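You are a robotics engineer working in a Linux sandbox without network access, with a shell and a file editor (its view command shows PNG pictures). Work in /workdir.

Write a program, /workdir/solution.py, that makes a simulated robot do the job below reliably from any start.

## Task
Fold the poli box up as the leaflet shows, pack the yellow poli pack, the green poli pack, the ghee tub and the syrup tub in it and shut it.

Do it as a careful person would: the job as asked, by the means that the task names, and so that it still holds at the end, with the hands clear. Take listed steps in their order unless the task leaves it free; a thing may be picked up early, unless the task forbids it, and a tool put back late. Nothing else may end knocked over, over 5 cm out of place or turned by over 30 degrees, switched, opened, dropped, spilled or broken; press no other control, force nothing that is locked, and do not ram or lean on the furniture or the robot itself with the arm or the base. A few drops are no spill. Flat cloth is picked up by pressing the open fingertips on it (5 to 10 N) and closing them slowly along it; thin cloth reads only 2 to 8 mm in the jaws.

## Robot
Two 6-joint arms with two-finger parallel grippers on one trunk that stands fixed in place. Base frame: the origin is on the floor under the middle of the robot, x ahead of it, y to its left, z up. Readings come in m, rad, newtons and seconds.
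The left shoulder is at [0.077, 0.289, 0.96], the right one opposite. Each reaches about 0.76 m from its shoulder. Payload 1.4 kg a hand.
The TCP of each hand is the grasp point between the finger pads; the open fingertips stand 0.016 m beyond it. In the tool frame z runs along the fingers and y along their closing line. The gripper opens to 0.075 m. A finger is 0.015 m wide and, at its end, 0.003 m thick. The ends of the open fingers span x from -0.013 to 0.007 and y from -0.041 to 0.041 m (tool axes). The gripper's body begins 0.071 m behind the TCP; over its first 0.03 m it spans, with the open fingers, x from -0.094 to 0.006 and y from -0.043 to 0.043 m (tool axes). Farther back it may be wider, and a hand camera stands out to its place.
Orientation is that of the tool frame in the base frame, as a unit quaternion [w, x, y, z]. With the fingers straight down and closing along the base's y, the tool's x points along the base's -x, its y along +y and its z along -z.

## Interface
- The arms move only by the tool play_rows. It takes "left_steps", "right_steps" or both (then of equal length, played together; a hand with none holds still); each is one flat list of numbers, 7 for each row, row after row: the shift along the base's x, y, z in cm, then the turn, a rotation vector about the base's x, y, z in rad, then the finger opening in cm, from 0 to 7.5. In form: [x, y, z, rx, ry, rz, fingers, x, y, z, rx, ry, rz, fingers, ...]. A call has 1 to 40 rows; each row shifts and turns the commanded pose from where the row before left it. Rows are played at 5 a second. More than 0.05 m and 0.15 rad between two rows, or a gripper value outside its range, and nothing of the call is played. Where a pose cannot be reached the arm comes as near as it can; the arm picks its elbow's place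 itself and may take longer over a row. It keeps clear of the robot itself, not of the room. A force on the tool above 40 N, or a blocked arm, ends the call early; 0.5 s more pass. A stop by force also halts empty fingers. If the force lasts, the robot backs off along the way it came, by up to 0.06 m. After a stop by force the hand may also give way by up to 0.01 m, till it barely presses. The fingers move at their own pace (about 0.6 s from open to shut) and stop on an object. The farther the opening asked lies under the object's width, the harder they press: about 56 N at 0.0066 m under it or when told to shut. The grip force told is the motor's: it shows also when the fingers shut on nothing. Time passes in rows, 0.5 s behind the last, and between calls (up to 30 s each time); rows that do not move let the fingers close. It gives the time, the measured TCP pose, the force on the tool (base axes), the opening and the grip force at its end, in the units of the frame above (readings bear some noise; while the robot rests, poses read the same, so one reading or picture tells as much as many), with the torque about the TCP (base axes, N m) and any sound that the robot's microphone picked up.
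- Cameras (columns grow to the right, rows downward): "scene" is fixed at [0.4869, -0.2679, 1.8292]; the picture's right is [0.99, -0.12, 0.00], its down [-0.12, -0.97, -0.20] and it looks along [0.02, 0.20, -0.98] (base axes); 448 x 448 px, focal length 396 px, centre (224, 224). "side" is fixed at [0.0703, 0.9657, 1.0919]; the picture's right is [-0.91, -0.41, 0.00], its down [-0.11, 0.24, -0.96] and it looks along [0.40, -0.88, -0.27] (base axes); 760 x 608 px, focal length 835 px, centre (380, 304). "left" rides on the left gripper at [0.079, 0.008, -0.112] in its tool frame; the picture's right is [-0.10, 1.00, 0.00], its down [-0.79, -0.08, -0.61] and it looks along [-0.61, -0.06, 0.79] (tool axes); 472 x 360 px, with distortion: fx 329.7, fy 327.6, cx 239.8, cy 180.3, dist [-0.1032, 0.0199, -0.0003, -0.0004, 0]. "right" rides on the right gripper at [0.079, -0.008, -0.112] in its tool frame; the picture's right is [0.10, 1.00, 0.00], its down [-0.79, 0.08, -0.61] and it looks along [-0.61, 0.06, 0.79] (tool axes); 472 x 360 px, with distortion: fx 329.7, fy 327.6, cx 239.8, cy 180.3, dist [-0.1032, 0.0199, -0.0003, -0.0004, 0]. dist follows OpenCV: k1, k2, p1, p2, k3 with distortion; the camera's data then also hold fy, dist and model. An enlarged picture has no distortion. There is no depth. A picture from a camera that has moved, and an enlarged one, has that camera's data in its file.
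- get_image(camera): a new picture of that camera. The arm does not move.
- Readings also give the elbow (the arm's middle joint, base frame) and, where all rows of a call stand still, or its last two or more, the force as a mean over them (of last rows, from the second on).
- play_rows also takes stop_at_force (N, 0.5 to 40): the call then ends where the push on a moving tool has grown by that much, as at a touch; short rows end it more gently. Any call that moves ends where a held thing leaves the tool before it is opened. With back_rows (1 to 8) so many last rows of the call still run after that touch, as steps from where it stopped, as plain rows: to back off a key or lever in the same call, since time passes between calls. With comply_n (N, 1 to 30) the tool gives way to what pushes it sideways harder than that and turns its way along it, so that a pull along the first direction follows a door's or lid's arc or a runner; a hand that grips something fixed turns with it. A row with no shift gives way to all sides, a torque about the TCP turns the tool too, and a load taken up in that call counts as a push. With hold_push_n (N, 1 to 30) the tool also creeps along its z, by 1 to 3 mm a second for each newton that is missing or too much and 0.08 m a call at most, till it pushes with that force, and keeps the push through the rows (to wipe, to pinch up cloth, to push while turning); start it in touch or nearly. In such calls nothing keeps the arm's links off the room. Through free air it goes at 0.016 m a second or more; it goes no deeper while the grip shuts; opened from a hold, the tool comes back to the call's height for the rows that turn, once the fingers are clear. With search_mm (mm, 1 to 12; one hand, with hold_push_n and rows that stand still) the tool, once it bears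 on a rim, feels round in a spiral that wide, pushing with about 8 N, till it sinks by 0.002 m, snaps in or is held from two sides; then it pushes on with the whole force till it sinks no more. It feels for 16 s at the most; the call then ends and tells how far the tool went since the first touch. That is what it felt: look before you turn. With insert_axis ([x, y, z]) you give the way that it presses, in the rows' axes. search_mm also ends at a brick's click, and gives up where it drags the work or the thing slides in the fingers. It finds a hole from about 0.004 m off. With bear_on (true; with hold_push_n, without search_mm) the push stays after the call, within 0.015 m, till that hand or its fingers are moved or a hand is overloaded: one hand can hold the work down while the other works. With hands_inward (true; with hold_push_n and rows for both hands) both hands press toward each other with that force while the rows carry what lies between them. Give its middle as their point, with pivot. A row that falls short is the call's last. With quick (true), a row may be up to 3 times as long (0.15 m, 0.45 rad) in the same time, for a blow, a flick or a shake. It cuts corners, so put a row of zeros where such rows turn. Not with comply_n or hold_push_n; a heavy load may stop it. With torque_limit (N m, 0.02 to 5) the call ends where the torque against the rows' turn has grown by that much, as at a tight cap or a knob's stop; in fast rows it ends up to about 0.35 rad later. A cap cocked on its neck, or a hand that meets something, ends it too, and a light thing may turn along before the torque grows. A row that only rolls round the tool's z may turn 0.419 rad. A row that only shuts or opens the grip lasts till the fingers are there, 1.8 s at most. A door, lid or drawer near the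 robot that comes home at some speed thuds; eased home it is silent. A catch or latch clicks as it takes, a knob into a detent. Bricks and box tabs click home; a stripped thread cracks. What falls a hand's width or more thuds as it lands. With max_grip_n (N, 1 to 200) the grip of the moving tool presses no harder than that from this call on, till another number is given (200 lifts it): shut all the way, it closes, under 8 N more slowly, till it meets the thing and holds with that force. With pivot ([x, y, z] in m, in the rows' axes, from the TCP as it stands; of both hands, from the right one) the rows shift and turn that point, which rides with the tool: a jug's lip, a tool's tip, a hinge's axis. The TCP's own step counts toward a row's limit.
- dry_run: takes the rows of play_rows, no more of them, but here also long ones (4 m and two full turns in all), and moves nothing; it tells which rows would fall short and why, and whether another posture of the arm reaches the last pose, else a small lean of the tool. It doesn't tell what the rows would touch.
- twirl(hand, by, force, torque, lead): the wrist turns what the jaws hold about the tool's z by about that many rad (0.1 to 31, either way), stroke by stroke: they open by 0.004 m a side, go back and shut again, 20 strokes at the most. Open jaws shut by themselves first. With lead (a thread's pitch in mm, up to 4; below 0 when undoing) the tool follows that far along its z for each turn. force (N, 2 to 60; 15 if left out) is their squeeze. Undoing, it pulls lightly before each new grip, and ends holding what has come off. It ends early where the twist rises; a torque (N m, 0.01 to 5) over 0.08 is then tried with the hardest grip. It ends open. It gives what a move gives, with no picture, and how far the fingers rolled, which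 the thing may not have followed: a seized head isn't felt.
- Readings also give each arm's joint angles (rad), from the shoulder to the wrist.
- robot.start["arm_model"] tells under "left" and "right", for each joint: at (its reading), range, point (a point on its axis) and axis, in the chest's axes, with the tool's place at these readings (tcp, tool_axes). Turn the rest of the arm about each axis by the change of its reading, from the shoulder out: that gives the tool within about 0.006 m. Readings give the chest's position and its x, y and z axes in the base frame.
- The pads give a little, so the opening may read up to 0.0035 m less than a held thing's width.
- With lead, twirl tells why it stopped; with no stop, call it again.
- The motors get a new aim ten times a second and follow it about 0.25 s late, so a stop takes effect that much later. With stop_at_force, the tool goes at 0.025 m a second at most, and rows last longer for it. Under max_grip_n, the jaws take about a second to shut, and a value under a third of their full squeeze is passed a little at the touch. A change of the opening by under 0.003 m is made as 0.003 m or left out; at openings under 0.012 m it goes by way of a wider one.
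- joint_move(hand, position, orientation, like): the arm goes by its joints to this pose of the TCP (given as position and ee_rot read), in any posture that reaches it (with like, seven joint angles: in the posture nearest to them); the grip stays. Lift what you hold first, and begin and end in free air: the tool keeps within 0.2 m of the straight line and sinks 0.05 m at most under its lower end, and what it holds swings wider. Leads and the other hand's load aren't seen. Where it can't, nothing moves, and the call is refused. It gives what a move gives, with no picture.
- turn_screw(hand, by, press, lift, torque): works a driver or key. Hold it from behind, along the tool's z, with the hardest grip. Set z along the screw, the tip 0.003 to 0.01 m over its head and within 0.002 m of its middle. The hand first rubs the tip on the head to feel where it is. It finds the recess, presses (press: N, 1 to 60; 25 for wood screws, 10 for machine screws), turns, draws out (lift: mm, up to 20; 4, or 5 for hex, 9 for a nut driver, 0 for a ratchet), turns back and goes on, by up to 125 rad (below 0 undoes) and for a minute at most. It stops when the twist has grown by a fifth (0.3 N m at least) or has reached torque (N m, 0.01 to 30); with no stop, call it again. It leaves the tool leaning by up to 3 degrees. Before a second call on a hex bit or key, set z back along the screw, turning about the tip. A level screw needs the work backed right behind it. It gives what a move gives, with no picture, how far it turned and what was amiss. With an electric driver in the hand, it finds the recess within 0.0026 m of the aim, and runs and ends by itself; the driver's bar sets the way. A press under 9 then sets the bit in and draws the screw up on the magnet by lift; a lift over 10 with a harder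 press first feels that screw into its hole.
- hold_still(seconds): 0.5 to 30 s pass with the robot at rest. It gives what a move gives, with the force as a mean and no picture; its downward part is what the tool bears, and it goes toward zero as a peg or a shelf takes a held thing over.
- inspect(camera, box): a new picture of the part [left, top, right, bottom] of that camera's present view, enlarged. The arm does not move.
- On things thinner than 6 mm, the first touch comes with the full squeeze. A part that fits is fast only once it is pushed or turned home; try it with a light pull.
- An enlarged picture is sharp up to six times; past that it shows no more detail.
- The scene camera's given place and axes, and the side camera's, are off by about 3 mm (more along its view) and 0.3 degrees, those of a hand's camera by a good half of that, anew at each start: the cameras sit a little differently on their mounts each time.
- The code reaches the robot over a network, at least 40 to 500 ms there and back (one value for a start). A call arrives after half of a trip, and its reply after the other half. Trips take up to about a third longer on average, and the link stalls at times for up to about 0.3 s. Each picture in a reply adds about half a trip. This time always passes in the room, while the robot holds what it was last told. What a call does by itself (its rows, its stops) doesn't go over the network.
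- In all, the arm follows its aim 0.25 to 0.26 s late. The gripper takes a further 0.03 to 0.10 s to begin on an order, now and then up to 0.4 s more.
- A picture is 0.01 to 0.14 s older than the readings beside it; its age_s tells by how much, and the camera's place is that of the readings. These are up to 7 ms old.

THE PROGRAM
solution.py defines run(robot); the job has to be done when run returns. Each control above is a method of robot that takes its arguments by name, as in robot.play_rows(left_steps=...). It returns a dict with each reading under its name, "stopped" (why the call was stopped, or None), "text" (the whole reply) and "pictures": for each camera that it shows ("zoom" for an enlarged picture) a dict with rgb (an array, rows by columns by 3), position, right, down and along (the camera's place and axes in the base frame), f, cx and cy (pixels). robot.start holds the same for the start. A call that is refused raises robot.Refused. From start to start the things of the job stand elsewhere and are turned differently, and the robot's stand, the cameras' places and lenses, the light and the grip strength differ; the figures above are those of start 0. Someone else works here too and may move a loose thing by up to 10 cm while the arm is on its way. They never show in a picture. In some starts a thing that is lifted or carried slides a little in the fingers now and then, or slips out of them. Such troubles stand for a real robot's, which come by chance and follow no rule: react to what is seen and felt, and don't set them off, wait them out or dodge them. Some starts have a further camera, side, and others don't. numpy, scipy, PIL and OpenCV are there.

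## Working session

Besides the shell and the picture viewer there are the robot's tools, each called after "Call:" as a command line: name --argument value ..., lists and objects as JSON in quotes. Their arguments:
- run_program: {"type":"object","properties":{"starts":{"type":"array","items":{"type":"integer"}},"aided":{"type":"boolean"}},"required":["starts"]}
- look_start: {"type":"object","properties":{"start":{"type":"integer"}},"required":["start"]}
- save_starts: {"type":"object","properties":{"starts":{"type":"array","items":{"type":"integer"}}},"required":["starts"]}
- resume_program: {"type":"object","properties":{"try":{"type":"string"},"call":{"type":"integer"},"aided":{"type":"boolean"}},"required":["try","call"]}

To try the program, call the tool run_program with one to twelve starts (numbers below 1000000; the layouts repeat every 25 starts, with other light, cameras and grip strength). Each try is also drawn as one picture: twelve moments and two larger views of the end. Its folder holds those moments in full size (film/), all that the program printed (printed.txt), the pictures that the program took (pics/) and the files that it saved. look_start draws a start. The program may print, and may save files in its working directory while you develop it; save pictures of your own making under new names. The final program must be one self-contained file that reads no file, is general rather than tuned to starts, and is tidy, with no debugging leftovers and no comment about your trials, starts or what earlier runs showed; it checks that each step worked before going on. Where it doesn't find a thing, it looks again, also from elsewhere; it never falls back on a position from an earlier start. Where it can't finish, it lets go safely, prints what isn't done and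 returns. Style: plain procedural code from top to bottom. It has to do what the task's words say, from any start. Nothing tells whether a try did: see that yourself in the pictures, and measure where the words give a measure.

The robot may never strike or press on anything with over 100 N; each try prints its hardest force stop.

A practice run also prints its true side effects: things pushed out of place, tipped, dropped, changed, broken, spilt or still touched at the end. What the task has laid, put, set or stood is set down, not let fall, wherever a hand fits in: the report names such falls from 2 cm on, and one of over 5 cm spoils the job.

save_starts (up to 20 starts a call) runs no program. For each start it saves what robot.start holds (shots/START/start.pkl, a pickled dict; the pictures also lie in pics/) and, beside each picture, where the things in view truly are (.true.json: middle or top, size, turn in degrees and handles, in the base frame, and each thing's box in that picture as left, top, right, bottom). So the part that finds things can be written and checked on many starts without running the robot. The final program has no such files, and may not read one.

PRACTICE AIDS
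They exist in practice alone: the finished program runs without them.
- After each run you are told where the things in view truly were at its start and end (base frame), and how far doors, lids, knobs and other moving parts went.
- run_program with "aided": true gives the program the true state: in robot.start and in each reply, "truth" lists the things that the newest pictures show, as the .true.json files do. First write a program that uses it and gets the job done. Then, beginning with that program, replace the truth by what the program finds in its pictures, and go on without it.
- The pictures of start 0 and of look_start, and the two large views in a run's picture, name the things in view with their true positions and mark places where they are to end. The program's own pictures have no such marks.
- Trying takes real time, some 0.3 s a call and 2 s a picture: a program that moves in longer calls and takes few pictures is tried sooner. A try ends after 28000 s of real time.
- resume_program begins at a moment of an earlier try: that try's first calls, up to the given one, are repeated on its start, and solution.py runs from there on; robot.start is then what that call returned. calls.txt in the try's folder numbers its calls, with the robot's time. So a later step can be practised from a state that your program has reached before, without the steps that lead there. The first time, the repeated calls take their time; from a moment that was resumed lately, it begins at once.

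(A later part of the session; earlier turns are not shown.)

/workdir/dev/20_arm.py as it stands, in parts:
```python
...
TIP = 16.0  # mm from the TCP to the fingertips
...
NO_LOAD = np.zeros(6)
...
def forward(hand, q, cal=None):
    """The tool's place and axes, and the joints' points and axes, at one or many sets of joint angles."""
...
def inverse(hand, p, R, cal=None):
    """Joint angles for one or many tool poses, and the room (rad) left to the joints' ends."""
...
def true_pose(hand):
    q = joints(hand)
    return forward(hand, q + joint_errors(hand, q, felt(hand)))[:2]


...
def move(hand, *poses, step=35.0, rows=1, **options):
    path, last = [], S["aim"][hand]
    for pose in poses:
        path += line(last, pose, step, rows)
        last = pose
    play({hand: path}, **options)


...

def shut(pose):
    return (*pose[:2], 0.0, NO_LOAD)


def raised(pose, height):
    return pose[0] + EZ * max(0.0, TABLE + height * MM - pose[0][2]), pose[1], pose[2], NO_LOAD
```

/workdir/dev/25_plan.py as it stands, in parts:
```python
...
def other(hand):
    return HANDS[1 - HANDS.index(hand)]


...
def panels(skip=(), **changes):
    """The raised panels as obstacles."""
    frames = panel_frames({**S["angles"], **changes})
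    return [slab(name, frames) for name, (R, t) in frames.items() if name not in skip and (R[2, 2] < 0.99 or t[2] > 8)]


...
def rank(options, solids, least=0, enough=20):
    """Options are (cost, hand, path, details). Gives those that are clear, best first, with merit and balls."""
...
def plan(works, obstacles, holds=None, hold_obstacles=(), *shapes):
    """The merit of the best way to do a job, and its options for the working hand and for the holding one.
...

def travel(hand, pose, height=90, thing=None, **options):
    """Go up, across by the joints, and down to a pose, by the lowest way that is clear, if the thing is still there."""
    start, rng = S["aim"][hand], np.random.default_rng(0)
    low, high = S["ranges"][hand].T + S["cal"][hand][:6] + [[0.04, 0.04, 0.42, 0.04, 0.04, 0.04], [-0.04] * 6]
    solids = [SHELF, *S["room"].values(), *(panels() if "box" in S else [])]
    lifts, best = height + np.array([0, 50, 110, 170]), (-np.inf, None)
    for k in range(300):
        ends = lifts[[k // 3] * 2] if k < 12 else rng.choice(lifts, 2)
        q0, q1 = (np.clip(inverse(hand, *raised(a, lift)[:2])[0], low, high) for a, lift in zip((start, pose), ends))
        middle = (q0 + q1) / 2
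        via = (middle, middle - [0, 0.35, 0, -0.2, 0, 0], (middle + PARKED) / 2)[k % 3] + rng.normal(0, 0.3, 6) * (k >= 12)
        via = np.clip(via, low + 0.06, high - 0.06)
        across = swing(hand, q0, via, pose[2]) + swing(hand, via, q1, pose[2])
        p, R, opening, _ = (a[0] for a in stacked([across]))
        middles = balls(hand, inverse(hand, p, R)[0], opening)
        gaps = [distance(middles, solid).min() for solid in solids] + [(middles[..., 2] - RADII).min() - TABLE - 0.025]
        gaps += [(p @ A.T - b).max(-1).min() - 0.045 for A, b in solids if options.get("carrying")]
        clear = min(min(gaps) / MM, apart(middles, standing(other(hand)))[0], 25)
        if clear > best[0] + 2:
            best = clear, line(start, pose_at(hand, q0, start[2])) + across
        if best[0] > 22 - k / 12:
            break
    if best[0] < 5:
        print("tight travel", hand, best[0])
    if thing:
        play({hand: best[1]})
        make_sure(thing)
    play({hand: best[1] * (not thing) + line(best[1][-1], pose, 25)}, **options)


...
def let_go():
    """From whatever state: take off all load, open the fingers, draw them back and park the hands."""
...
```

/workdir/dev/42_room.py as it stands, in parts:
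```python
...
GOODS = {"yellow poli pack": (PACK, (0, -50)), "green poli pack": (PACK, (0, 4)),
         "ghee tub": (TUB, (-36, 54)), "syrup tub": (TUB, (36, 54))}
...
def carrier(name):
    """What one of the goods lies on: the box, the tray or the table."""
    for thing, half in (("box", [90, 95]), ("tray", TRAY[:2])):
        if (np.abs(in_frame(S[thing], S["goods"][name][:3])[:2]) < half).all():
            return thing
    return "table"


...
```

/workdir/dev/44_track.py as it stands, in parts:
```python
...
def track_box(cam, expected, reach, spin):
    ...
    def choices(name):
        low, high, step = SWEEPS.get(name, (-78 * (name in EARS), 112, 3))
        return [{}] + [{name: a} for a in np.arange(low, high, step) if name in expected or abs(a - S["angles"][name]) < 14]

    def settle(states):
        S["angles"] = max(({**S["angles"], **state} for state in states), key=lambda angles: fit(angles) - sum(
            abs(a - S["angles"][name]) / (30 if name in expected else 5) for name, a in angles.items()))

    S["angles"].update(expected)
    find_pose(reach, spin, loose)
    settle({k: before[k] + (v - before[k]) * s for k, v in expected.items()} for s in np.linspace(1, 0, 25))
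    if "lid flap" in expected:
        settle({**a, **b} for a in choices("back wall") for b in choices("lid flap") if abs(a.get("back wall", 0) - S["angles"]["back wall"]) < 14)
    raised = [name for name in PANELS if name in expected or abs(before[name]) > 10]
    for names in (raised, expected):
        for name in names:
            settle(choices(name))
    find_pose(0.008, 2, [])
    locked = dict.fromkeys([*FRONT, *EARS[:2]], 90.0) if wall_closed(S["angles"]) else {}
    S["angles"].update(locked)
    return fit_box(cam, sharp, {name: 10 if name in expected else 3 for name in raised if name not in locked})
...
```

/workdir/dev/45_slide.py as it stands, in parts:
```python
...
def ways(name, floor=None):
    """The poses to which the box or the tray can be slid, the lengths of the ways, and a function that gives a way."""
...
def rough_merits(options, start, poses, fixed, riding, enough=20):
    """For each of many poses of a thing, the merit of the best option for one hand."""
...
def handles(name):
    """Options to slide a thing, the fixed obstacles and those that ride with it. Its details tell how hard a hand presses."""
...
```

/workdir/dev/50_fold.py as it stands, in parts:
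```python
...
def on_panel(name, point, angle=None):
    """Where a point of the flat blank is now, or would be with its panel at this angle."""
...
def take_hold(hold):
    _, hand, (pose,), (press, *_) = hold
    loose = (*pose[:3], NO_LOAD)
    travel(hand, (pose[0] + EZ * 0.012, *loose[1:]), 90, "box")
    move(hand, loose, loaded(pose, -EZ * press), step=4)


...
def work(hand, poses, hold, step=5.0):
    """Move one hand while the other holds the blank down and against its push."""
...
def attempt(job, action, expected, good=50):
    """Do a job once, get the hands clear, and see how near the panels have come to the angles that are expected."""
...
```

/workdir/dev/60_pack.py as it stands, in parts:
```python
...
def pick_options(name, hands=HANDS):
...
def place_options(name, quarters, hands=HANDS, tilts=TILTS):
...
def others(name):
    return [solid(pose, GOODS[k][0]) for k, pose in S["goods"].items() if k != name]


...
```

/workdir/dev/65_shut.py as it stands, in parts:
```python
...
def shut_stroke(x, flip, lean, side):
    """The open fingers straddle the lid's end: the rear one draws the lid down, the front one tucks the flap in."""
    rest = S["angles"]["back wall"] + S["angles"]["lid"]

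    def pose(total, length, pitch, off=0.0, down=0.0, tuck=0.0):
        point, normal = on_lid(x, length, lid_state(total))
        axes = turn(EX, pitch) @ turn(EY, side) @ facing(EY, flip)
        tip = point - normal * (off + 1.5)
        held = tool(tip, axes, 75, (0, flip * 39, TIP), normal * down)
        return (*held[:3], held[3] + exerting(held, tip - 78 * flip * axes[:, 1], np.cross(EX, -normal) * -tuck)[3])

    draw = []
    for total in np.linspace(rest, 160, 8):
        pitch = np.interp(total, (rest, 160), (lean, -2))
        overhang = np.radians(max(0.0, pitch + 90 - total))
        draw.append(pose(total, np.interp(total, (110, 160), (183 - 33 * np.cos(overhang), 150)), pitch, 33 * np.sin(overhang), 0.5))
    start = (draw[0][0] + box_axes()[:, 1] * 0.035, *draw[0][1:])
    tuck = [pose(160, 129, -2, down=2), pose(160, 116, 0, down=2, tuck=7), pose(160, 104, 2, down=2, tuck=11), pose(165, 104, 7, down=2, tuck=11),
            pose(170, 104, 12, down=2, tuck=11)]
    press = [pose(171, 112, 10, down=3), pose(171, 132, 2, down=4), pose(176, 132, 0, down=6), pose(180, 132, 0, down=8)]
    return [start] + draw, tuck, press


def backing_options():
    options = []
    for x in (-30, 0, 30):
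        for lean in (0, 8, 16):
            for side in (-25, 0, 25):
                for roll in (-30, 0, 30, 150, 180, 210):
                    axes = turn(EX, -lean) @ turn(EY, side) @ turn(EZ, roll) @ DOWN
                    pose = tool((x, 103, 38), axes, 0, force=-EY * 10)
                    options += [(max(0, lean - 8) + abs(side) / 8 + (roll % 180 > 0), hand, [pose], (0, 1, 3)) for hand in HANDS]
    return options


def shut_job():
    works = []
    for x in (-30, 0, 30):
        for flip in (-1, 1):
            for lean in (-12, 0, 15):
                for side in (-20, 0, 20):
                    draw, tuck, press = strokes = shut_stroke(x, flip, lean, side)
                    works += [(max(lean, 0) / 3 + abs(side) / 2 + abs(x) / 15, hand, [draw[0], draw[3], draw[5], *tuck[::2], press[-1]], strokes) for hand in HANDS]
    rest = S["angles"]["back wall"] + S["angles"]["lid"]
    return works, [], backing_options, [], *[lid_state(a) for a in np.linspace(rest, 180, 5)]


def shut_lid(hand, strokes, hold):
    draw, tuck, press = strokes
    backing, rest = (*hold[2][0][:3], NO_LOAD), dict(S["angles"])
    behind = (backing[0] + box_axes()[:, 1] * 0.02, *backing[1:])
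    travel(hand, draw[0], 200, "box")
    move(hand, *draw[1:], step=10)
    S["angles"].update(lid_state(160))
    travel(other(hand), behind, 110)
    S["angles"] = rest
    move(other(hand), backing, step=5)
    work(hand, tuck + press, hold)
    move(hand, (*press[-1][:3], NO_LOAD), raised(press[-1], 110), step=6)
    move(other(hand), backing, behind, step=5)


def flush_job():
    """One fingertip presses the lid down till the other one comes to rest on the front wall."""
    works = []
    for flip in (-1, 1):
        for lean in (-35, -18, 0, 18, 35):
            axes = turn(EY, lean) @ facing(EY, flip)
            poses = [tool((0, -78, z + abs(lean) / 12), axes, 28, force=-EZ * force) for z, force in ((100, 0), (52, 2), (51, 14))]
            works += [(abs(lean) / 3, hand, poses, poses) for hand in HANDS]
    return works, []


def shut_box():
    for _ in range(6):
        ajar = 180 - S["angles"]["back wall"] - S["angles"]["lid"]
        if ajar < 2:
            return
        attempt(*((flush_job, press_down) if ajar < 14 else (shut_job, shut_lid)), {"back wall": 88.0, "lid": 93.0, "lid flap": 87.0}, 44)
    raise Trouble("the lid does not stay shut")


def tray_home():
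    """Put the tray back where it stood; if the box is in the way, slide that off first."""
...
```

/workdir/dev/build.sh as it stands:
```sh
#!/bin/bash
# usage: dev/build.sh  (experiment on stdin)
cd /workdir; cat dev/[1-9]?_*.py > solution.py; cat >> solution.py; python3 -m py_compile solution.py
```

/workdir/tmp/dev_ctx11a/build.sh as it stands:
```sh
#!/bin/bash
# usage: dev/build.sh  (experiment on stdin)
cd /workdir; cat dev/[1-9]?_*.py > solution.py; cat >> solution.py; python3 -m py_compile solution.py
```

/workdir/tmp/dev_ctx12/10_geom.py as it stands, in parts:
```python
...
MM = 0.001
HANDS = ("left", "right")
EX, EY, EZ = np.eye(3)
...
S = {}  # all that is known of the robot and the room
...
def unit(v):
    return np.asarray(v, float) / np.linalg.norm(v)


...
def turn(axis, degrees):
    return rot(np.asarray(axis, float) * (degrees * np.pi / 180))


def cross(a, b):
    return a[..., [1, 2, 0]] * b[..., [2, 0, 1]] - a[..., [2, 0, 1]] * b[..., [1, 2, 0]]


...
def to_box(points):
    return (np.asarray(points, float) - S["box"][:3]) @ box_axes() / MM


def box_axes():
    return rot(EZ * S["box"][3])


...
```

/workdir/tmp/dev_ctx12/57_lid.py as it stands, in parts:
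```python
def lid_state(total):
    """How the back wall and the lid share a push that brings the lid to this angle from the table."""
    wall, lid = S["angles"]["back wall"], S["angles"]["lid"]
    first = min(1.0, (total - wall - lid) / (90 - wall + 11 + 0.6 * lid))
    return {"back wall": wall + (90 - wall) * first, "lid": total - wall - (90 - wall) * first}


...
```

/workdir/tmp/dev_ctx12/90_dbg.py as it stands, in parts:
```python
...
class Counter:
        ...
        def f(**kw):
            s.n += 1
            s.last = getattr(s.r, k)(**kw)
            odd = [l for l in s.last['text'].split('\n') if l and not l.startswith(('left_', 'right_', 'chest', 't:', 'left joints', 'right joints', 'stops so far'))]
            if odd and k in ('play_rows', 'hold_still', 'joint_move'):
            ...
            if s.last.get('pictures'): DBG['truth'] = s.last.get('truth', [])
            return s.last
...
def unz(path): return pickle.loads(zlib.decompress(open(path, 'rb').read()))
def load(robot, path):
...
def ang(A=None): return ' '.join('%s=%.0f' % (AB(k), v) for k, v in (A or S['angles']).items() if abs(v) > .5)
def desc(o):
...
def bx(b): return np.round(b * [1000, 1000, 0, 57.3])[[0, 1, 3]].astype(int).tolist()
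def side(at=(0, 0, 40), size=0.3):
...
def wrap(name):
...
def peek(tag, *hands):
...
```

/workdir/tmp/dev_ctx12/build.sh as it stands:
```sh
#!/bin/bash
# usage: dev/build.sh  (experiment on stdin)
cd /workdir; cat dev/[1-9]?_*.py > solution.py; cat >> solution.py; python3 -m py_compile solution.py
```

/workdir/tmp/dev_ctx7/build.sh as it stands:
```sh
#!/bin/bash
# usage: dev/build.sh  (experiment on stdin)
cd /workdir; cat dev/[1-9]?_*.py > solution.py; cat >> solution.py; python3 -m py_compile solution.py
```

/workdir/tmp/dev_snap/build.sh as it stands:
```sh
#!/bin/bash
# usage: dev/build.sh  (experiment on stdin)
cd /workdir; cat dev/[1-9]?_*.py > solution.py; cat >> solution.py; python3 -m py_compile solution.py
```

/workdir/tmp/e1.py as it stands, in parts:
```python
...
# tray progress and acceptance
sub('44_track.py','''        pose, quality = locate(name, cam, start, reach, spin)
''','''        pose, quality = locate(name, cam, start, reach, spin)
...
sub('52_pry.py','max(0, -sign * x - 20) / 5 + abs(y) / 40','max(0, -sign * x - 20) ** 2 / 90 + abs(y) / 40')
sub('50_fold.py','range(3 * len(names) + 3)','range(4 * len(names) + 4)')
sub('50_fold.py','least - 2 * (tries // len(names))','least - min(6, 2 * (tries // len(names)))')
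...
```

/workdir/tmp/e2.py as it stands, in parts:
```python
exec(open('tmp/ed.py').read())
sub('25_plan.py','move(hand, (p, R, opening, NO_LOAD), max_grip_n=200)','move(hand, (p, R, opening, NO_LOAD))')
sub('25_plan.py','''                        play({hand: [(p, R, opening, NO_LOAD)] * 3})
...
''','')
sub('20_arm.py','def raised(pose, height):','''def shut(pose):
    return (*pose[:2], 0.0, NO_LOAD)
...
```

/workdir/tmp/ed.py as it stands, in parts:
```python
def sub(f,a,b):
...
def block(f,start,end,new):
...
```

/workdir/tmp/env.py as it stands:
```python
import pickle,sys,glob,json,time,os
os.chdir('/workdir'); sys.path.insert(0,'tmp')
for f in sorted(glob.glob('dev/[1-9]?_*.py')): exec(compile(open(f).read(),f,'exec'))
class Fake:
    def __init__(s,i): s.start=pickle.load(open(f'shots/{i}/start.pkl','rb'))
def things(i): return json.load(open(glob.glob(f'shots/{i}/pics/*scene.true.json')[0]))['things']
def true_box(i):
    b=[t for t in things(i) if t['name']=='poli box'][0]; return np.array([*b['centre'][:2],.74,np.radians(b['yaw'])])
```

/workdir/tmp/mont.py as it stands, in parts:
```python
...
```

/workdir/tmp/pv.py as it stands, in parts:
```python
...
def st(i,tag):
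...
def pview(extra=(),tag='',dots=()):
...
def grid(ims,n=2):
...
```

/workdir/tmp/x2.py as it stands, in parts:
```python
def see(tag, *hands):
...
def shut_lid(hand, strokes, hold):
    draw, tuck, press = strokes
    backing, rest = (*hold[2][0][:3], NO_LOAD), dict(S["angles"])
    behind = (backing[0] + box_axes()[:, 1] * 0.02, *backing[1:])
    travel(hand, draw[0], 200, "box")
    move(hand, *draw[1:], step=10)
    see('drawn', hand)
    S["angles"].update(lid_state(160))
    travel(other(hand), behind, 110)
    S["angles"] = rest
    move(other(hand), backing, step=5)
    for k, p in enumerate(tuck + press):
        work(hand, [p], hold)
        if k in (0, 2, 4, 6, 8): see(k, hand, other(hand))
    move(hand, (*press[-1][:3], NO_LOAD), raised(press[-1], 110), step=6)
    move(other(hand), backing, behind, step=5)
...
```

View /workdir/tmp/a.png

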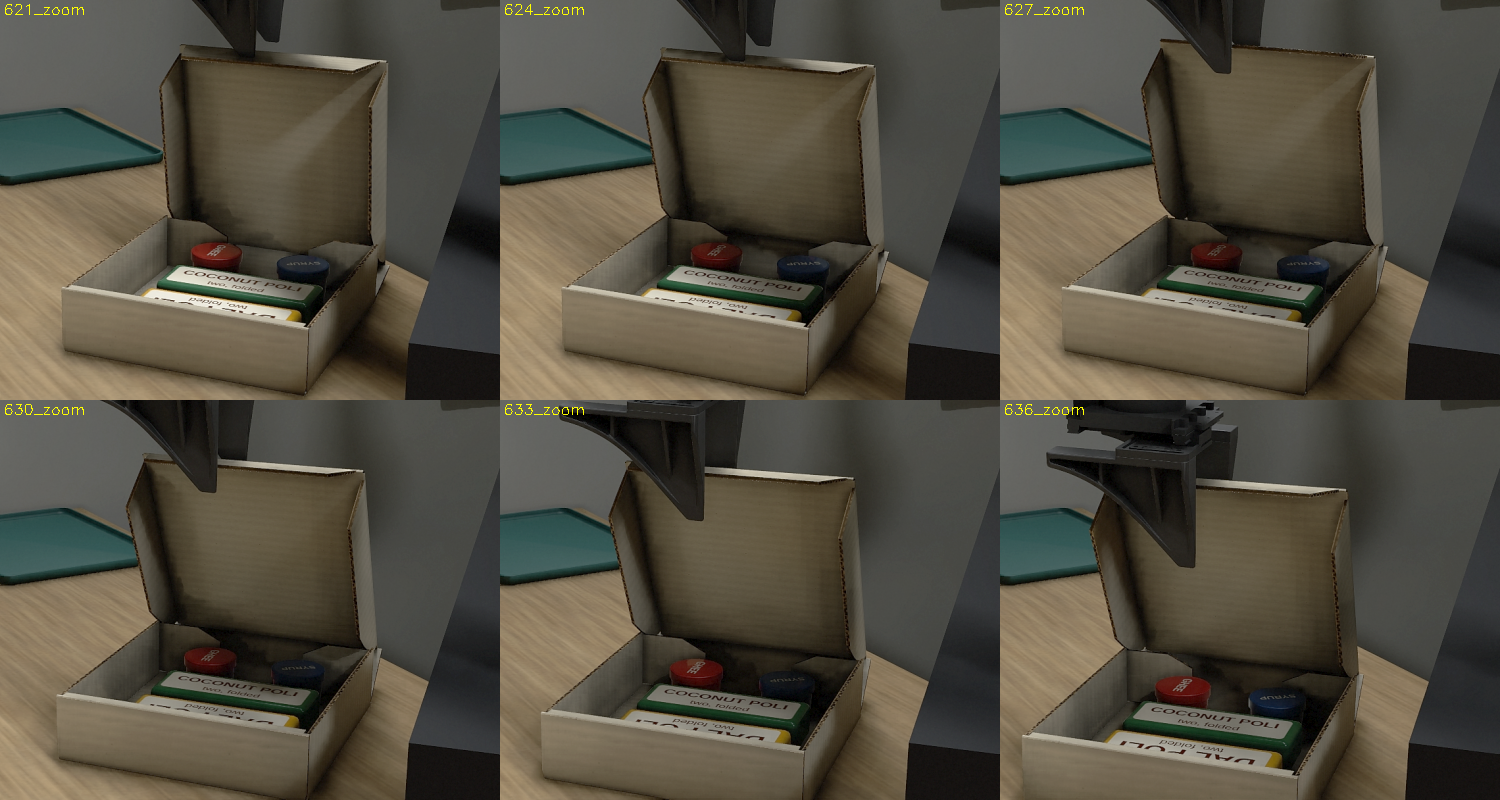

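```bash
cd /workdir; cat tmp/m.py; grep -h 'see box' runs/08[02]_start*/log.txt | grep -o ' L=[-0-9]*([-0-9]*)\|BW=[-0-9]*([-0-9]*)' | tr '\n' ' '; python3 - <<'E'
import pickle,zlib
d=pickle.loads(zlib.decompress(open('/workdir/runs/086_start23/m_545_B.pkz','rb').read()))
print(d[0]['angles']); print([(t['name'],t.get('now'),t['centre']) for t in d[-1] if 'lid' in t['name'] or 'back wall' in t['name']]); print(d[2]['position'])
E
```

```text
exec(open('/workdir/tmp/env.py').read()); exec(open('/workdir/tmp/vis.py').read())
DBG['keep']=False
def mload(f):
    small,name,cam,reach,spin,expected,T=unz(f); S.update(small); S['edges']=box_edges(); S['flat edges']=flat_edges(); DBG['truth']=T
    class R: n=int(os.path.basename(f).split('_')[1])
    S['robot']=R(); return name,cam,reach,spin,expected
if __name__=='__main__' and len(sys.argv)>1:
    ims=[]
    for f in sys.argv[1:]:
        a=mload(f); t=time.time(); measure(*a); print('      %.1fs'%(time.time()-t),ang()); ims.append(overlay(a[1],896 if len(sys.argv)==2 else 600 if len(sys.argv)<6 else 500,f[5:]))
    grid(ims,min(len(ims),2 if len(ims)<5 else 3))
 L=83(52)  L=79(52)  L=78(52) BW=31(16)  L=77(57) BW=31(16)  L=77(57) BW=31(16)  L=77(57) BW=31(16)  L=77(57) BW=31(9)  L=77(50) BW=31(9)  L=77(50) BW=31(9)  L=77(50) BW=31(9)  L=77(50) {'base': 0.0, 'left side': np.float64(89.74001458578287), 'right side': np.float64(88.69404079177714), 'left front ear': 90.0, 'right front ear': 90.0, 'left back ear': np.float64(87.87459349530796), 'right back ear': np.float64(91.62660744172491), 'front wall': 90.0, 'wall top': 90.0, 'inner wall': 90.0, 'back wall': np.float64(40.94245236325083), 'lid': np.float64(26.53674999256237), 'left lid wing': np.float64(85.74235905741733), 'right lid wing': np.float64(92.9423213954465), 'lid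 flap': np.float64(47.94720228015722)}
[]
[ 0.31738741 -0.28477405  2.23715232]
```

```bash
cd /workdir; export OMP_NUM_THREADS=1
python3 - <<'E'
exec(open('tmp/ed.py').read())
sub('25_plan.py','''def travel(hand, pose''','''def hovering(hand, pose, height):
    """Joint angles that have the fingertips straight above their place in a pose; the tool leans outward if it has to."""
    p, R = raised(pose, height)[:2]
    leans = np.array([turn(cross(unit(p - S["feet"][hand][0]), EZ), a) for a in range(0, 70, 5)]) @ R
    q, room = inverse(hand, p + (R[:, 2] - leans[:, :, 2]) * TIP * MM, leans)
    return q[np.argmax(np.minimum(room, 0.05))]


def travel(hand, pose''')
sub('25_plan.py','''    leans = np.array([turn(cross(unit(p - S["feet"][hand][0]), EZ), a) for a in range(0, 70, 5)]) @ R''','''    leans = np.array([turn(unit(cross(p - S["feet"][hand][0], EZ)), a) for a in range(0, 70, 5)]) @ R''')
sub('25_plan.py','np.clip(inverse(hand, *raised(a, lift)[:2])[0], low, high)','np.clip(hovering(hand, a, lift), low, high)')
sub('65_shut.py','''    start = (draw[0][0] + box_axes()[:, 1] * 0.035, *draw[0][1:])''','''    overhang = -40 * np.cos(np.radians(rest + S["angles"]["lid flap"]))
    start = (draw[0][0] + box_axes()[:, 1] * (75 - overhang) / 2 * MM, *draw[0][1:])''')
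E
grep -n "hand" tmp/env.py | head -5; cat > tmp/t40.py <<'E'
exec(open('tmp/env.py').read())
d,n=unz('runs/082_start23/state_535.pkz'); S.update(d); S['box']=np.array([.332,.162,.74,np.radians(178)])
m,w,h=plan(*shut_job()); print(m,desc(w),desc(h))
p=w[3][0][0]
print(to_box(p[0]))
for L in (200,250,310,370):
    q=hovering(w[1],p,L); P,R=forward(w[1],q)[:2]; print(L,to_box(P+R[:,2]*.016),np.degrees(np.arccos(-R[2,2])),np.degrees(q))
    q=np.clip(inverse(w[1],*raised(p,L)[:2])[0],*S['ranges'][w[1]].T); P,R=forward(w[1],q)[:2]; print('   old',to_box(P+R[:,2]*.016))
E
python3 tmp/t40.py; dev/build.sh < tmp/x3.py
```

```text
45.565222918987274 l c0 [0, 76, 193] t0 r32 r c12 [0, 103, 38] t29 r63
[  0.  195.6 183.9]
200 [  0.  195.6 184. ] 0.0 [47.5 44.6 52.7 83.2 89.3 45.5]
   old [  0.  195.6 184. ]
250 [  0.  195.6 234. ] 9.999999999999975 [47.1 33.  60.2 77.3 88.6 45.3]
   old [-37.8 234.  233.2]
310 [  0.  195.6 294. ] 14.99999999999997 [46.9 31.7 48.5 85.4 88.2 45.2]
   old [-63.3 259.6 288. ]
370 [  0.  195.6 354. ] 24.99999999999999 [46.4 26.  44.6 85.  87.2 45.2]
   old [-58.4 254.2 328.1]
```

```bash
cd /workdir; python3 - <<'E'
s=open('tmp/x2.py').read()
s=s.replace('''    move(hand, *draw[1:], step=10)
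    see('drawn', hand)
''','''    for k, p in enumerate(draw[1:]):
        move(hand, p, step=10); peek('d%d' % k, hand)
    side((0, 0, 50), .32)
''')
open('tmp/x2.py','w').write(s)
E
dev/build.sh < tmp/x2.py
```

```text
(no output)
```

Call:
resume_program --try "082_start23" --call 535 --aided true

```text
start 23: the program ran to its end; ended at 2169 s after 61 calls; force stops 0; side effects: poli tray was pushed out of place; picture: runs/087_start23/film.png
truly, at the start (base frame, m): poli box middle [0.305, 0.173, 0.741], turned 67.0 degrees; poli pack middle [0.678, -0.068, 0.757], turned -133.0 degrees; poli box inside top [0.303, 0.174, 0.743], turned 67.0 degrees; poli pack middle [0.619, -0.013, 0.757], turned -133.0 degrees; ghee tub middle [0.587, 0.077, 0.759], turned -133.0 degrees; syrup tub middle [0.526, 0.011, 0.759], turned -133.0 degrees; poli box back wall middle [0.194, 0.221, 0.741], turned to -0.0 degrees (shut 90.0, open 0.0); poli box left side middle [0.259, 0.067, 0.741], turned to 0.0 degrees (shut 90.0, open 0.0); poli box right side middle [0.351, 0.279, 0.741], turned to 0.0 degrees (shut 90.0, open 0.0); poli box front wall middle [0.416, 0.125, 0.741], turned to -0.0 degrees (shut 90.0, open 0.0); poli box left back ear middle [0.149, 0.115, 0.741], turned to 0.0 degrees (shut 90.0, open 0.0); poli box right back ear middle [0.24, 0.327, 0.741], turned to 0.0 degrees (shut 90.0, open 0.0); poli box wall top middle [0.441, 0.114, 0.741], turned to -0.0 degrees (shut 90.0, open 0.0); poli box left front ear middle [0.371, 0.018, 0.741], turned to -0.0 degrees (shut 90.0, open 0.0); poli box right front ear middle [0.463, 0.231, 0.741], turned to -0.0 degrees (shut 90.0, open 0.0); poli box inner wall middle [0.465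, 0.104, 0.741], turned to 0.0 degrees (shut 90.0, open 0.0)
truly, at the end (base frame, m): poli box middle [0.335, 0.167, 0.741], turned 178.0 degrees; poli pack middle [0.334, 0.206, 0.756], turned -1.0 degrees; poli pack middle [0.331, 0.149, 0.756], turned 178.0 degrees; ghee tub middle [0.367, 0.098, 0.758], turned 87.0 degrees; syrup tub middle [0.293, 0.102, 0.758], turned 28.0 degrees
truly, parts that move: poli box back wall turns from 90 (shut) to 0 (open) degrees: -0 at the start, -0 to 90.5 on the way, 86.3 at the end; poli box left side turns from 90 (shut) to 0 (open) degrees: 0 at the start, 0 to 90.3 on the way, 89.9 at the end; poli box right side turns from 90 (shut) to 0 (open) degrees: 0 at the start, 0 to 89.8 on the way, 89.7 at the end; poli box front wall turns from 90 (shut) to 0 (open) degrees: -0 at the start, -0 to 89.4 on the way, 89.4 at the end; poli box left back ear turns from 90 (shut) to 0 (open) degrees: 0 at the start, 0 to 90 on the way, 89.3 at the end; poli box right back ear turns from 90 (shut) to 0 (open) degrees: 0 at the start, 0 to 92.6 on the way, 89.3 at the end; poli box wall top turns from 90 (shut) to 0 (open) degrees: -0 at the start, -0 to 90.9 on the way, 90.8 at the end; poli box left front ear turns from 90 (shut) to 0 (open) degrees: -0 at the start, -0 to 89.6 on the way, 89.6 at the end
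```

```bash
cd /workdir; W=250 tmp/L runs/087_start23/log.txt | grep -v 'hardest\|work lag' | sed -E 's/ (LBE|RBE|LS|RS|WT|IW|FW)=[0-9]+//g'; python3 tmp/mont.py 3 $(ls runs/087_start23/pics/*zoom.png | tail -7 | head -6)
```

```text
shut_lid BW=88 L=93 LF=87
 slide box [348, 180, 197] -> [328, 160, 177]
 see box #545 q0.98 d[3, 2, 1] err[-2, 1, 0] 
 ready [332, 162, 178] merit 46 l c0 [0, 76, 192] t0 r32 r c12 [0, 103, 38] t29 r63 cpu 7
 peek d0 #550 l gap 74.9 f 0 lag [-2 -4 8] F [ 13 -11 -10] | LF=49 L=30 RLW=93 LLW=85 BW=39 B=([-2, 1, 1], 0, 0)
 peek d1 #552 l gap 74.9 f 0 lag [-2 -4 6] F [ 14 -10 -10] | LF=49 L=33 RLW=93 LLW=85 BW=49 B=([-2, 1, 1], 0, 0)
 peek d2 #554 l gap 74.9 f 0 lag [-2 -3 6] F [11 -6 -9] | LF=49 L=37 RLW=93 LLW=85 BW=58 B=([-2, 1, 1], 0, 0)
 peek d3 #556 l gap 74.9 f 0 lag [-2 -2 7] F [ 9 -4 -8] | LF=49 L=42 RLW=93 LLW=85 BW=66 B=([-2, 1, 1], 0, 0)
 peek d4 #558 l gap 74.9 f 0 lag [-1 -3 7] F [ 6 -1 -7] | LF=49 L=47 RLW=93 LLW=85 LFE=90 B=([-2, 1, 1], 0, 0)
 peek d5 #560 l gap 74.9 f 0 lag [-1 -3 6] F [ 4 0 -5] | LF=49 L=52 RLW=93 LLW=86 LFE=90 B=([-2, 1, 1], 0, 0)
 peek d6 #562 l gap 74.9 f 0 lag [ 0 -2 8] F [ 2 1 -6] | LF=49 L=58 RLW=93 LLW=88 LFE=90 B=([-2, 1, 1], 0, 0)
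 peek d7 #564 l gap 74.9 f 1 lag [-1 -2 8] F [ 1 2 -6] | LF=49 L=66 LFE=90 RLW=93 LLW=88 B=([-2, 1, 1], 0, 0)
 peek 0 #570 l gap 74.9 f 0 lag [ 0 -5 7] F [ 1 0 -7] r gap 0.0 f 37 lag [1 3 0] F [-2 -2 0] | LF=49 BW=90 L=68 RLW=93 LLW=88 B=([-2, 1, 1], 0, 0)
 peek 2 #575 l gap 74.9 f 0 lag [0 3 7] F [ 2 9 -10] r gap 0.0 f 37 lag [ 1 -4 1] F [ -3 -11 1] | BW=90 LF=119 L=67 RLW=93 LLW=88 B=([-3, -3, 1], 0, 0)
 peek 4 #580 l gap 74.9 f 1 lag [-1 3 7] F [ 1 11 -8] r gap 0.0 f 36 lag [ 1 -3 1] F [ 2 -8 0] | BW=88 LF=120 L=79 RLW=93 LLW=88 B=([-3, -3, 1], 0, 0)
 peek 6 #585 l gap 74.9 f 0 lag [-3 2 5] F [ 2 -2 -8] r gap 0.0 f 37 lag [ 2 2 -1] F [2 1 0] | BW=90 LF=93 L=77 LLW=88 RLW=93 B=([-3, -5, 1], 0, 0)
 peek 8 #590 l gap 74.9 f 0 lag [-2 8 23] F [ 1 -1 -23] r gap 0.0 f 37 lag [1 0 1] F [5 3 0] | BW=86 LF=88 L=82 LLW=88 RLW=93 B=([-3, -5, 1], 0, 0)
 see box #596 q0.68 d[1, 5, 0] err[-3, 0, 0] BW=87 L=84 LF=54
```

```bash
cd /workdir; export OMP_NUM_THREADS=1; python3 tmp/m.py runs/087_start23/m_596_B.pkz; cp tmp/a.png tmp/b.png; python3 tmp/mont.py 3 $(ls runs/087_start23/pics/*zoom.png | tail -6 | head -5) tmp/b.png; for i in $(seq 0 24); do echo -n "$i:$(tail -1 tmp/ideal/$i.txt | cut -c1-50) s$(grep -c setback tmp/ideal/$i.txt) !$(grep -c '!!' tmp/ideal/$i.txt); "; done
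```

```text
    see box #596 q0.68  d[1, 5, 0] err[-3, 0, 0] BW=87 L=84 LF=54
      8.0s LS=90 RS=89 LFE=90 RFE=90 LBE=89 RBE=92 FW=90 WT=90 IW=90 BW=87 L=84 LLW=85 RLW=93 LF=54
0:DONE 0 s0 !0; 1:DONE 1 s0 !0; 2:DONE 2 s0 !0; 3:DONE 3 s1 !0; 4:DONE 4 s0 !0; 5:DONE 5 s0 !0; 6:DONE 6 s0 !0; 7:TROUBLE the ghee tub is not packed s5 !0; 8:DONE 8 s0 !0; 9:DONE 9 s0 !0; 10:DONE 10 s0 !0; 11:DONE 11 s0 !0; 12:DONE 12 s0 !0; 13:DONE 13 s0 !0; 14:DONE 14 s0 !0; 15:DONE 15 s0 !0; 16:DONE 16 s0 !0; 17:DONE 17 s0 !0; 18:DONE 18 s0 !0; 19:DONE 19 s0 !0; 20:DONE 20 s0 !0; 21:DONE 21 s0 !0; 22:DONE 22 s0 !0; 23:DONE 23 s0 !0; 24:TROUBLE the tray is not back in its place s4 !0; 
```

View /workdir/tmp/a.png

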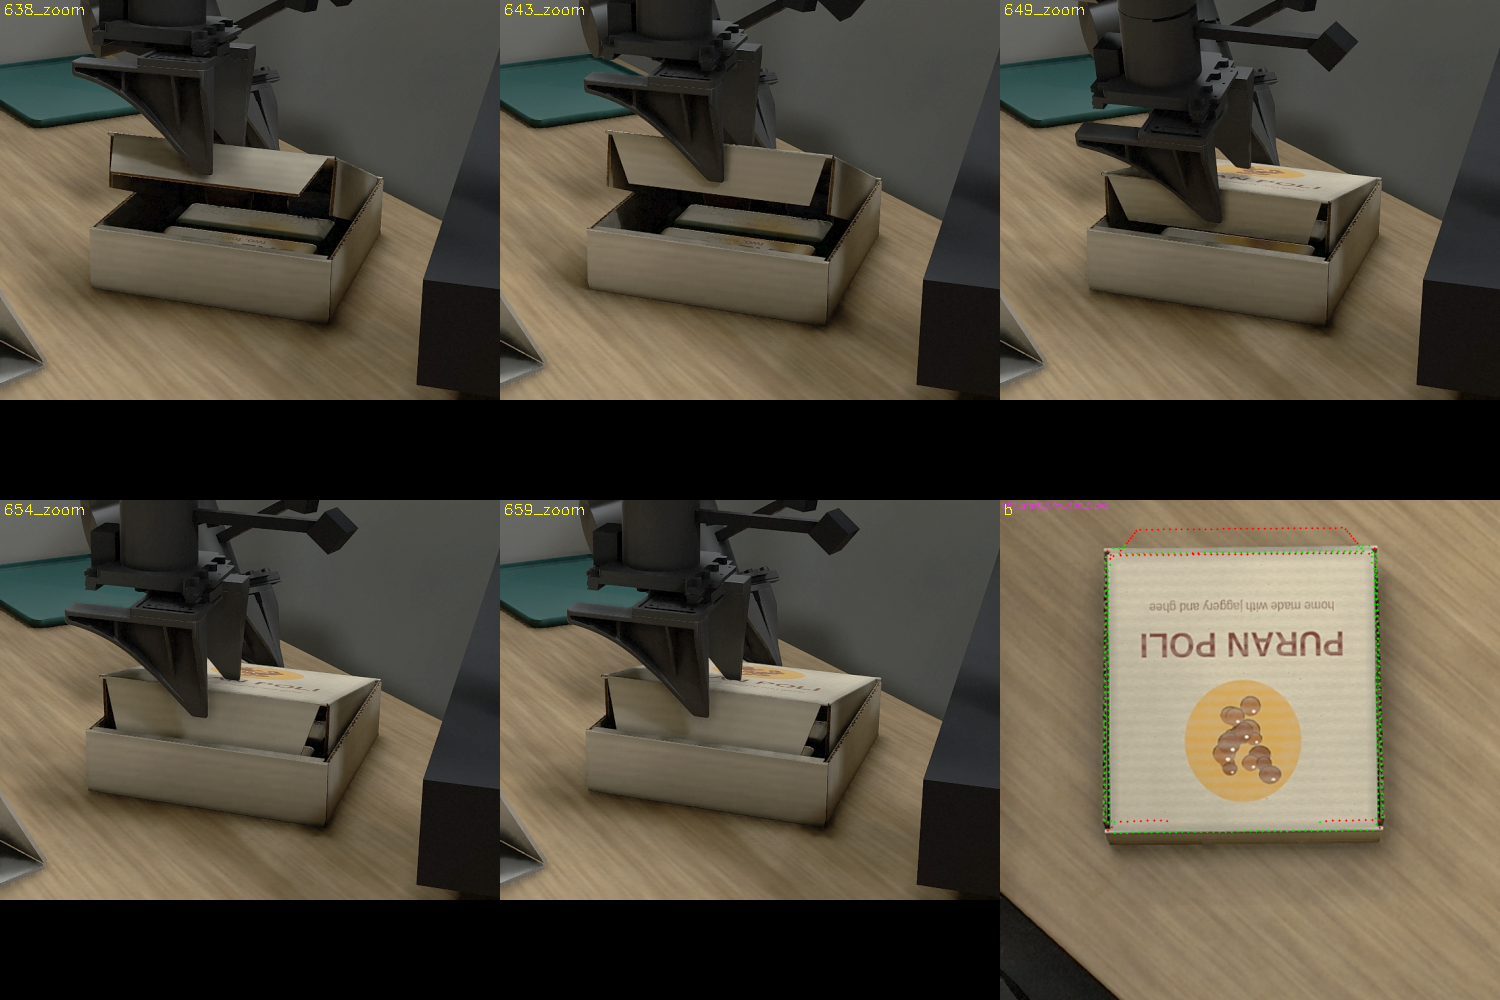

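```bash
cd /workdir; export OMP_NUM_THREADS=1
python3 - <<'E'
exec(open('tmp/ed.py').read())
block('65_shut.py','    draw = []','def backing_options','''    def tucking(low):
        inward = [pose(low, 129, low - 162, down=2), pose(low, 116, low - 160, down=2, tuck=7)]
        inward += [pose(total, 104, total - 158, down=2.5, tuck=11) for total in np.linspace(low, 172, 3)]
        return inward + [pose(172, 106, 8, down=3), pose(173, 132, 2, down=4), pose(176, 132, 0, down=6), pose(180, 132, 0, down=8)]

    draw, low = [], np.clip(rest, 160, 166)
    for total in np.linspace(rest, low, 8):
        pitch = np.interp(total, (60, 160), (lean, -2))
        overhang = np.radians(max(0.0, pitch + 90 - total))
        draw.append(pose(total, np.interp(total, (110, 160), (183 - 30 * np.cos(overhang), 150)), pitch, 30 * np.sin(overhang), 0.5))
    spare = on_panel("lid flap", (0, 367.5, 0))[1] - to_box(draw[0][0] + draw[0][1][:, 2] * TIP * MM)[1] + 37.5
    return [displaced(draw[0], box_axes()[:, 1] * spare / 2 * MM)] + draw, tucking(low), tucking(166)


''')
sub('65_shut.py','''                    draw, tuck, press = strokes = shut_stroke(x, flip, lean, side)
''','''                    draw, tuck, _ = strokes = shut_stroke(x, flip, lean, side)
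''')
sub('65_shut.py','*tuck[::2], press[-1]]','*tuck[:5:2], tuck[-1]]')
block('65_shut.py','def shut_lid','def flush_job','''def shut_lid(hand, strokes, hold):
    draw, tuck, again = strokes
    backing, rest = (*hold[2][0][:3], NO_LOAD), dict(S["angles"])
    behind = displaced(backing, box_axes()[:, 1] * 0.02)
    travel(hand, draw[0], 200, "box")
    move(hand, *draw[1:], step=10)
    trail = np.clip((true_pose(hand)[0] - draw[-1][0])[2], -0.002, 0.008)
    S["angles"].update(lid_state(160))
    travel(other(hand), behind, 110)
    S["angles"] = rest
    move(other(hand), backing, step=5)
    for poses in (tuck, again, again):
        work(hand, [displaced(pose, -EZ * trail) for pose in poses], hold)
        if (true_pose(hand)[0] - poses[-1][0])[2] < 0.01:  # else the flap stands on the front wall
            break
    move(hand, (*tuck[-1][:3], NO_LOAD), raised(tuck[-1], 110), step=6)
    move(other(hand), backing, behind, step=5)


''')
sub('65_shut.py','if ajar < 2:','if ajar < 3:')
sub('65_shut.py','if ajar < 14 else','if ajar < 8 else')
sub('20_arm.py','def shut(pose):','''def displaced(pose, by):
    return (pose[0] + by, *pose[1:])


def shut(pose):''')
sub('50_fold.py','(pose[0] + EZ * 0.012, *loose[1:])','displaced(loose, EZ * 0.012)')
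sub('44_track.py','''    if "lid flap" in expected:
''','''    if "lid" in expected:
        settle({**a, **b} for a in choices("back wall")[::5] for b in choices("lid")[::4])
    if "lid flap" in expected:
''')
E
cat > tmp/x2.py <<'E'
@wrap('work')
def _(f, hand, poses, hold):
    for k, p in enumerate(poses):
        f(hand, [p], hold)
        if k in (2, 4, 5, 6, 8): peek(k, hand, other(hand)); side((0, 0, 50), .32)
def run(robot):
    sys.stdout = open('log.txt', 'w', buffering=1)
    load(robot, '/workdir/runs/082_start23/state_535.pkz')
    try:
        import glob, json
        g = sorted(glob.glob('/workdir/runs/082_start23/pics/*side.json'))
        if g: S['side'] = dict(json.load(open(g[0])), rgb=np.zeros((608, 760, 3)))
        shut_box(); side((0, 0, 50), .32)
        attempt(flush_job, press_down, {"back wall": 88.0, "lid": 93.0, "lid flap": 87.0}, 44); side((0, 0, 50), .32)
        let_go(); tray_home()
    except Exception: traceback.print_exc(file=sys.stdout)
E
dev/build.sh < tmp/x2.py; for i in 7 24; do grep -v '^  ready\|^    see' tmp/ideal/$i.txt | tail -14; done; grep -B3 setback tmp/ideal/3.txt
```

```text
  slide box [419, -92, 13] -> [439, 88, 153]
roll_and_hold RLW=93 LF=-7
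  slide box [439, 88, 153] -> [439, 88, 53]
pinch_and_turn LF=50
  slide box [439, 88, 53] -> [399, 68, 23]
-- fold_lid 17s rows 3591
pack yellow poli pack r c0 [-311, -504, 14] t0 r41 r c0 [-50, 9, 13] t0 r112 0 (0, 3)
pack green poli pack r c0 [-236, -532, 14] t0 r50 r c0 [4, 9, 13] t0 r110 0 (0, 3)
setback: no hand can reach both the box and the ghee tub
setback: no hand can reach both the box and the ghee tub
setback: no hand can reach both the box and the ghee tub
setback: no hand can reach both the box and the ghee tub
setback: no hand can reach both the box and the ghee tub
TROUBLE the ghee tub is not packed
pack syrup tub r c0 [243, 319, 14] t0 r111 r c0 [36, 63, 13] t0 r-113 0 (0, 0)
-- pack_goods 8s rows 4676
shut_lid BW=88 L=93 LF=87
  slide tray [558, -153, 71] -> [638, -273, 41]
-- shut_box 8s rows 5026
  slide box [335, 82, -106] -> None
setback: there is no way to slide the box
  slide box [335, 82, -106] -> None
setback: there is no way to slide the box
  slide box [335, 82, -106] -> None
setback: there is no way to slide the box
  slide box [335, 82, -106] -> None
setback: there is no way to slide the box
TROUBLE the tray is not back in its place
  ready [401, 271, 36] merit 70 l c0 [-112, 0, 1] t3 r-27 None cpu 0
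lift_side LS=88 LFE=-15 LBE=-15
  slide tray [615, -28, 32] -> [675, -128, 52]
setback: there is no room for it
```

Call:
resume_program --try "082_start23" --call 535 --aided true

```text
start 23: the program ran to its end; ended at 2232 s after 63 calls; force stops 0; side effects: none; picture: runs/088_start23/film.png
truly, at the start (base frame, m): poli box middle [0.305, 0.173, 0.741], turned 67.0 degrees; poli pack middle [0.678, -0.068, 0.757], turned -133.0 degrees; poli box inside top [0.303, 0.174, 0.743], turned 67.0 degrees; poli pack middle [0.619, -0.013, 0.757], turned -133.0 degrees; ghee tub middle [0.587, 0.077, 0.759], turned -133.0 degrees; syrup tub middle [0.526, 0.011, 0.759], turned -133.0 degrees; poli box back wall middle [0.194, 0.221, 0.741], turned to -0.0 degrees (shut 90.0, open 0.0); poli box left side middle [0.259, 0.067, 0.741], turned to 0.0 degrees (shut 90.0, open 0.0); poli box right side middle [0.351, 0.279, 0.741], turned to 0.0 degrees (shut 90.0, open 0.0); poli box front wall middle [0.416, 0.125, 0.741], turned to -0.0 degrees (shut 90.0, open 0.0); poli box left back ear middle [0.149, 0.115, 0.741], turned to 0.0 degrees (shut 90.0, open 0.0); poli box right back ear middle [0.24, 0.327, 0.741], turned to 0.0 degrees (shut 90.0, open 0.0); poli box wall top middle [0.441, 0.114, 0.741], turned to -0.0 degrees (shut 90.0, open 0.0); poli box left front ear middle [0.371, 0.018, 0.741], turned to -0.0 degrees (shut 90.0, open 0.0); poli box right front ear middle [0.463, 0.231, 0.741], turned to -0.0 degrees (shut 90.0, open 0.0); poli box inner wall middle [0.465, 0.104, 0.741], turned to 0.0 degrees (shut 90.0, open 0.0)
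truly, at the end (base frame, m): poli box middle [0.335, 0.165, 0.741], turned 177.0 degrees; poli pack middle [0.334, 0.203, 0.756], turned -2.0 degrees; poli box inside top [0.335, 0.163, 0.743], turned 177.0 degrees; poli pack middle [0.331, 0.147, 0.756], turned 178.0 degrees; ghee tub middle [0.366, 0.096, 0.758], turned 87.0 degrees; syrup tub middle [0.292, 0.1, 0.758], turned 27.0 degrees
truly, parts that move: poli box back wall turns from 90 (shut) to 0 (open) degrees: -0 at the start, -0 to 90.5 on the way, 87.5 at the end; poli box left side turns from 90 (shut) to 0 (open) degrees: 0 at the start, 0 to 90.3 on the way, 89.9 at the end; poli box right side turns from 90 (shut) to 0 (open) degrees: 0 at the start, 0 to 89.8 on the way, 89.7 at the end; poli box front wall turns from 90 (shut) to 0 (open) degrees: -0 at the start, -0 to 89.4 on the way, 89.4 at the end; poli box left back ear turns from 90 (shut) to 0 (open) degrees: 0 at the start, 0 to 90 on the way, 89.4 at the end; poli box right back ear turns from 90 (shut) to 0 (open) degrees: 0 at the start, 0 to 92.6 on the way, 89.4 at the end; poli box wall top turns from 90 (shut) to 0 (open) degrees: -0 at the start, -0 to 90.9 on the way, 90.8 at the end; poli box left front ear turns from 90 (shut) to 0 (open) degrees: -0 at the start, -0 to 89.6 on the way, 89.6 at the end
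```

```bash
cd /workdir; W=250 tmp/L runs/088_start23/log.txt | grep -v 'hardest\|work lag' | sed -E 's/ (LBE|RBE|LS|RS|WT|IW|FW)=[0-9]+//g'
```

```text
shut_lid BW=88 L=93 LF=87
 slide box [348, 180, 197] -> [328, 160, 177]
 see box #545 q0.98 d[4, 2, 1] err[-2, 0, 0] 
 ready [332, 162, 178] merit 47 l c0 [0, 76, 195] t0 r32 r c12 [0, 103, 38] t29 r63 cpu 7
 peek 2 #556 l gap 74.9 f 0 lag [ 0 -1 2] F [ 2 10 -8] r gap 0.0 f 37 lag [ 3 -1 0] F [ -4 -12 0] | BW=89 LF=111 L=74 RLW=93 LLW=88 B=([-2, -1, 1], -1, 0)
 peek 4 #561 l gap 74.9 f 0 lag [-1 1 4] F [ 2 10 -6] r gap 0.0 f 37 lag [ 3 -1 0] F [ 2 -9 0] | BW=87 LF=112 L=87 RLW=93 LLW=88 B=([-2, -1, 1], -1, 0)
 peek 5 #565 l gap 74.9 f 0 lag [-1 3 9] F [ 2 0 -9] r gap 0.0 f 36 lag [1 2 1] F [3 2 0] | BW=87 LF=109 L=83 RLW=93 LLW=88 B=([-2, -2, 1], -1, 0)
 peek 6 #569 l gap 74.9 f 0 lag [-2 -3 3] F [ 2 1 -6] r gap 0.0 f 37 lag [1 3 0] F [3 2 0] | BW=88 LF=91 L=87 LLW=88 RLW=93 B=([-3, -3, 1], -1, 0)
 peek 8 #574 l gap 74.9 f 0 lag [-2 -4 2] F [ 0 0 -9] r gap 0.0 f 37 lag [ 2 1 -2] F [-2 -2 1] | BW=88 LF=85 L=95 LLW=88 RLW=93 B=([-3, -3, 1], -1, 0)
 see box #580 q0.93 d[0, 3, 0] err[-3, 0, 1] BW=87 L=96 LF=87
press_down BW=88 L=93 LF=87
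 ready [332, 165, 178] merit 70 l c0 [0, -78, 52] t0 r8 None
 see box #587 q0.94 d[0, 0, 0] err[-3, 0, 1] BW=87 L=96 LF=87
 slide tray [671, -277, 137] -> [611, -17, 137]
 see tray #598 q0.96 d[6, 1, 0]
```

```bash
cd /workdir; export OMP_NUM_THREADS=1
cat > tmp/t41.py <<'E'
exec(open('/workdir/tmp/pv.py').read())
ims=[]
st(7,'x'); print(bx(S['box']),bx(S['tray']),{k:(bx(v),carrier(k)) for k,v in S['goods'].items()},S['quarters'])
trays,l,_=ways('tray'); print(len(trays)); boxes=ways('box')[0]; print(len(boxes))
for h in HANDS:
    print(h,'pick',[rough_merits(pick_options(k,[h]),S['tray'],trays[::7],[],others(k),10).max() for k in list(GOODS)[2:]],
     'place',[rough_merits(place_options(k,S['quarters'],[h],(-14,0)),S['box'],boxes[::5],[],panels(),4).max() for k in list(GOODS)[2:]])
ims.append(pview(dots=[trays],tag='7'))
st(24,'x'); print(bx(S['box']),bx(S['tray']),bx(S['home']),ang())
boxes,l,route=ways('box'); print(len(boxes)); g=handles('box'); print(len(g[0]),len(rank(g[0],g[2]+g[3],0)))
ims.append(pview(dots=[boxes],tag='24'))
grid(ims)
E
python3 tmp/t41.py
```

```text
[399, 68, 23] [407, -518, 2] {'yellow poli pack': ([349, 57, 293], 'box'), 'green poli pack': ([399, 78, 293], 'box'), 'ghee tub': ([476, -556, 92], 'tray'), 'syrup tub': ([473, -466, 92], 'tray')} [3]
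3535
4148
left pick [np.float64(10.0), np.float64(9.22380178247912)] place [np.float64(4.0), np.float64(4.0)]
right pick [np.float64(10.0), np.float64(10.0)] place [np.float64(4.0), np.float64(4.0)]
[335, 82, -106] [638, -273, 41] [518, -53, 41] LS=88 RS=88 LFE=86 RFE=86 LBE=86 RBE=86 FW=90 WT=90 IW=90 BW=88 L=93 LLW=93 RLW=93 LF=87
167
16 1
```

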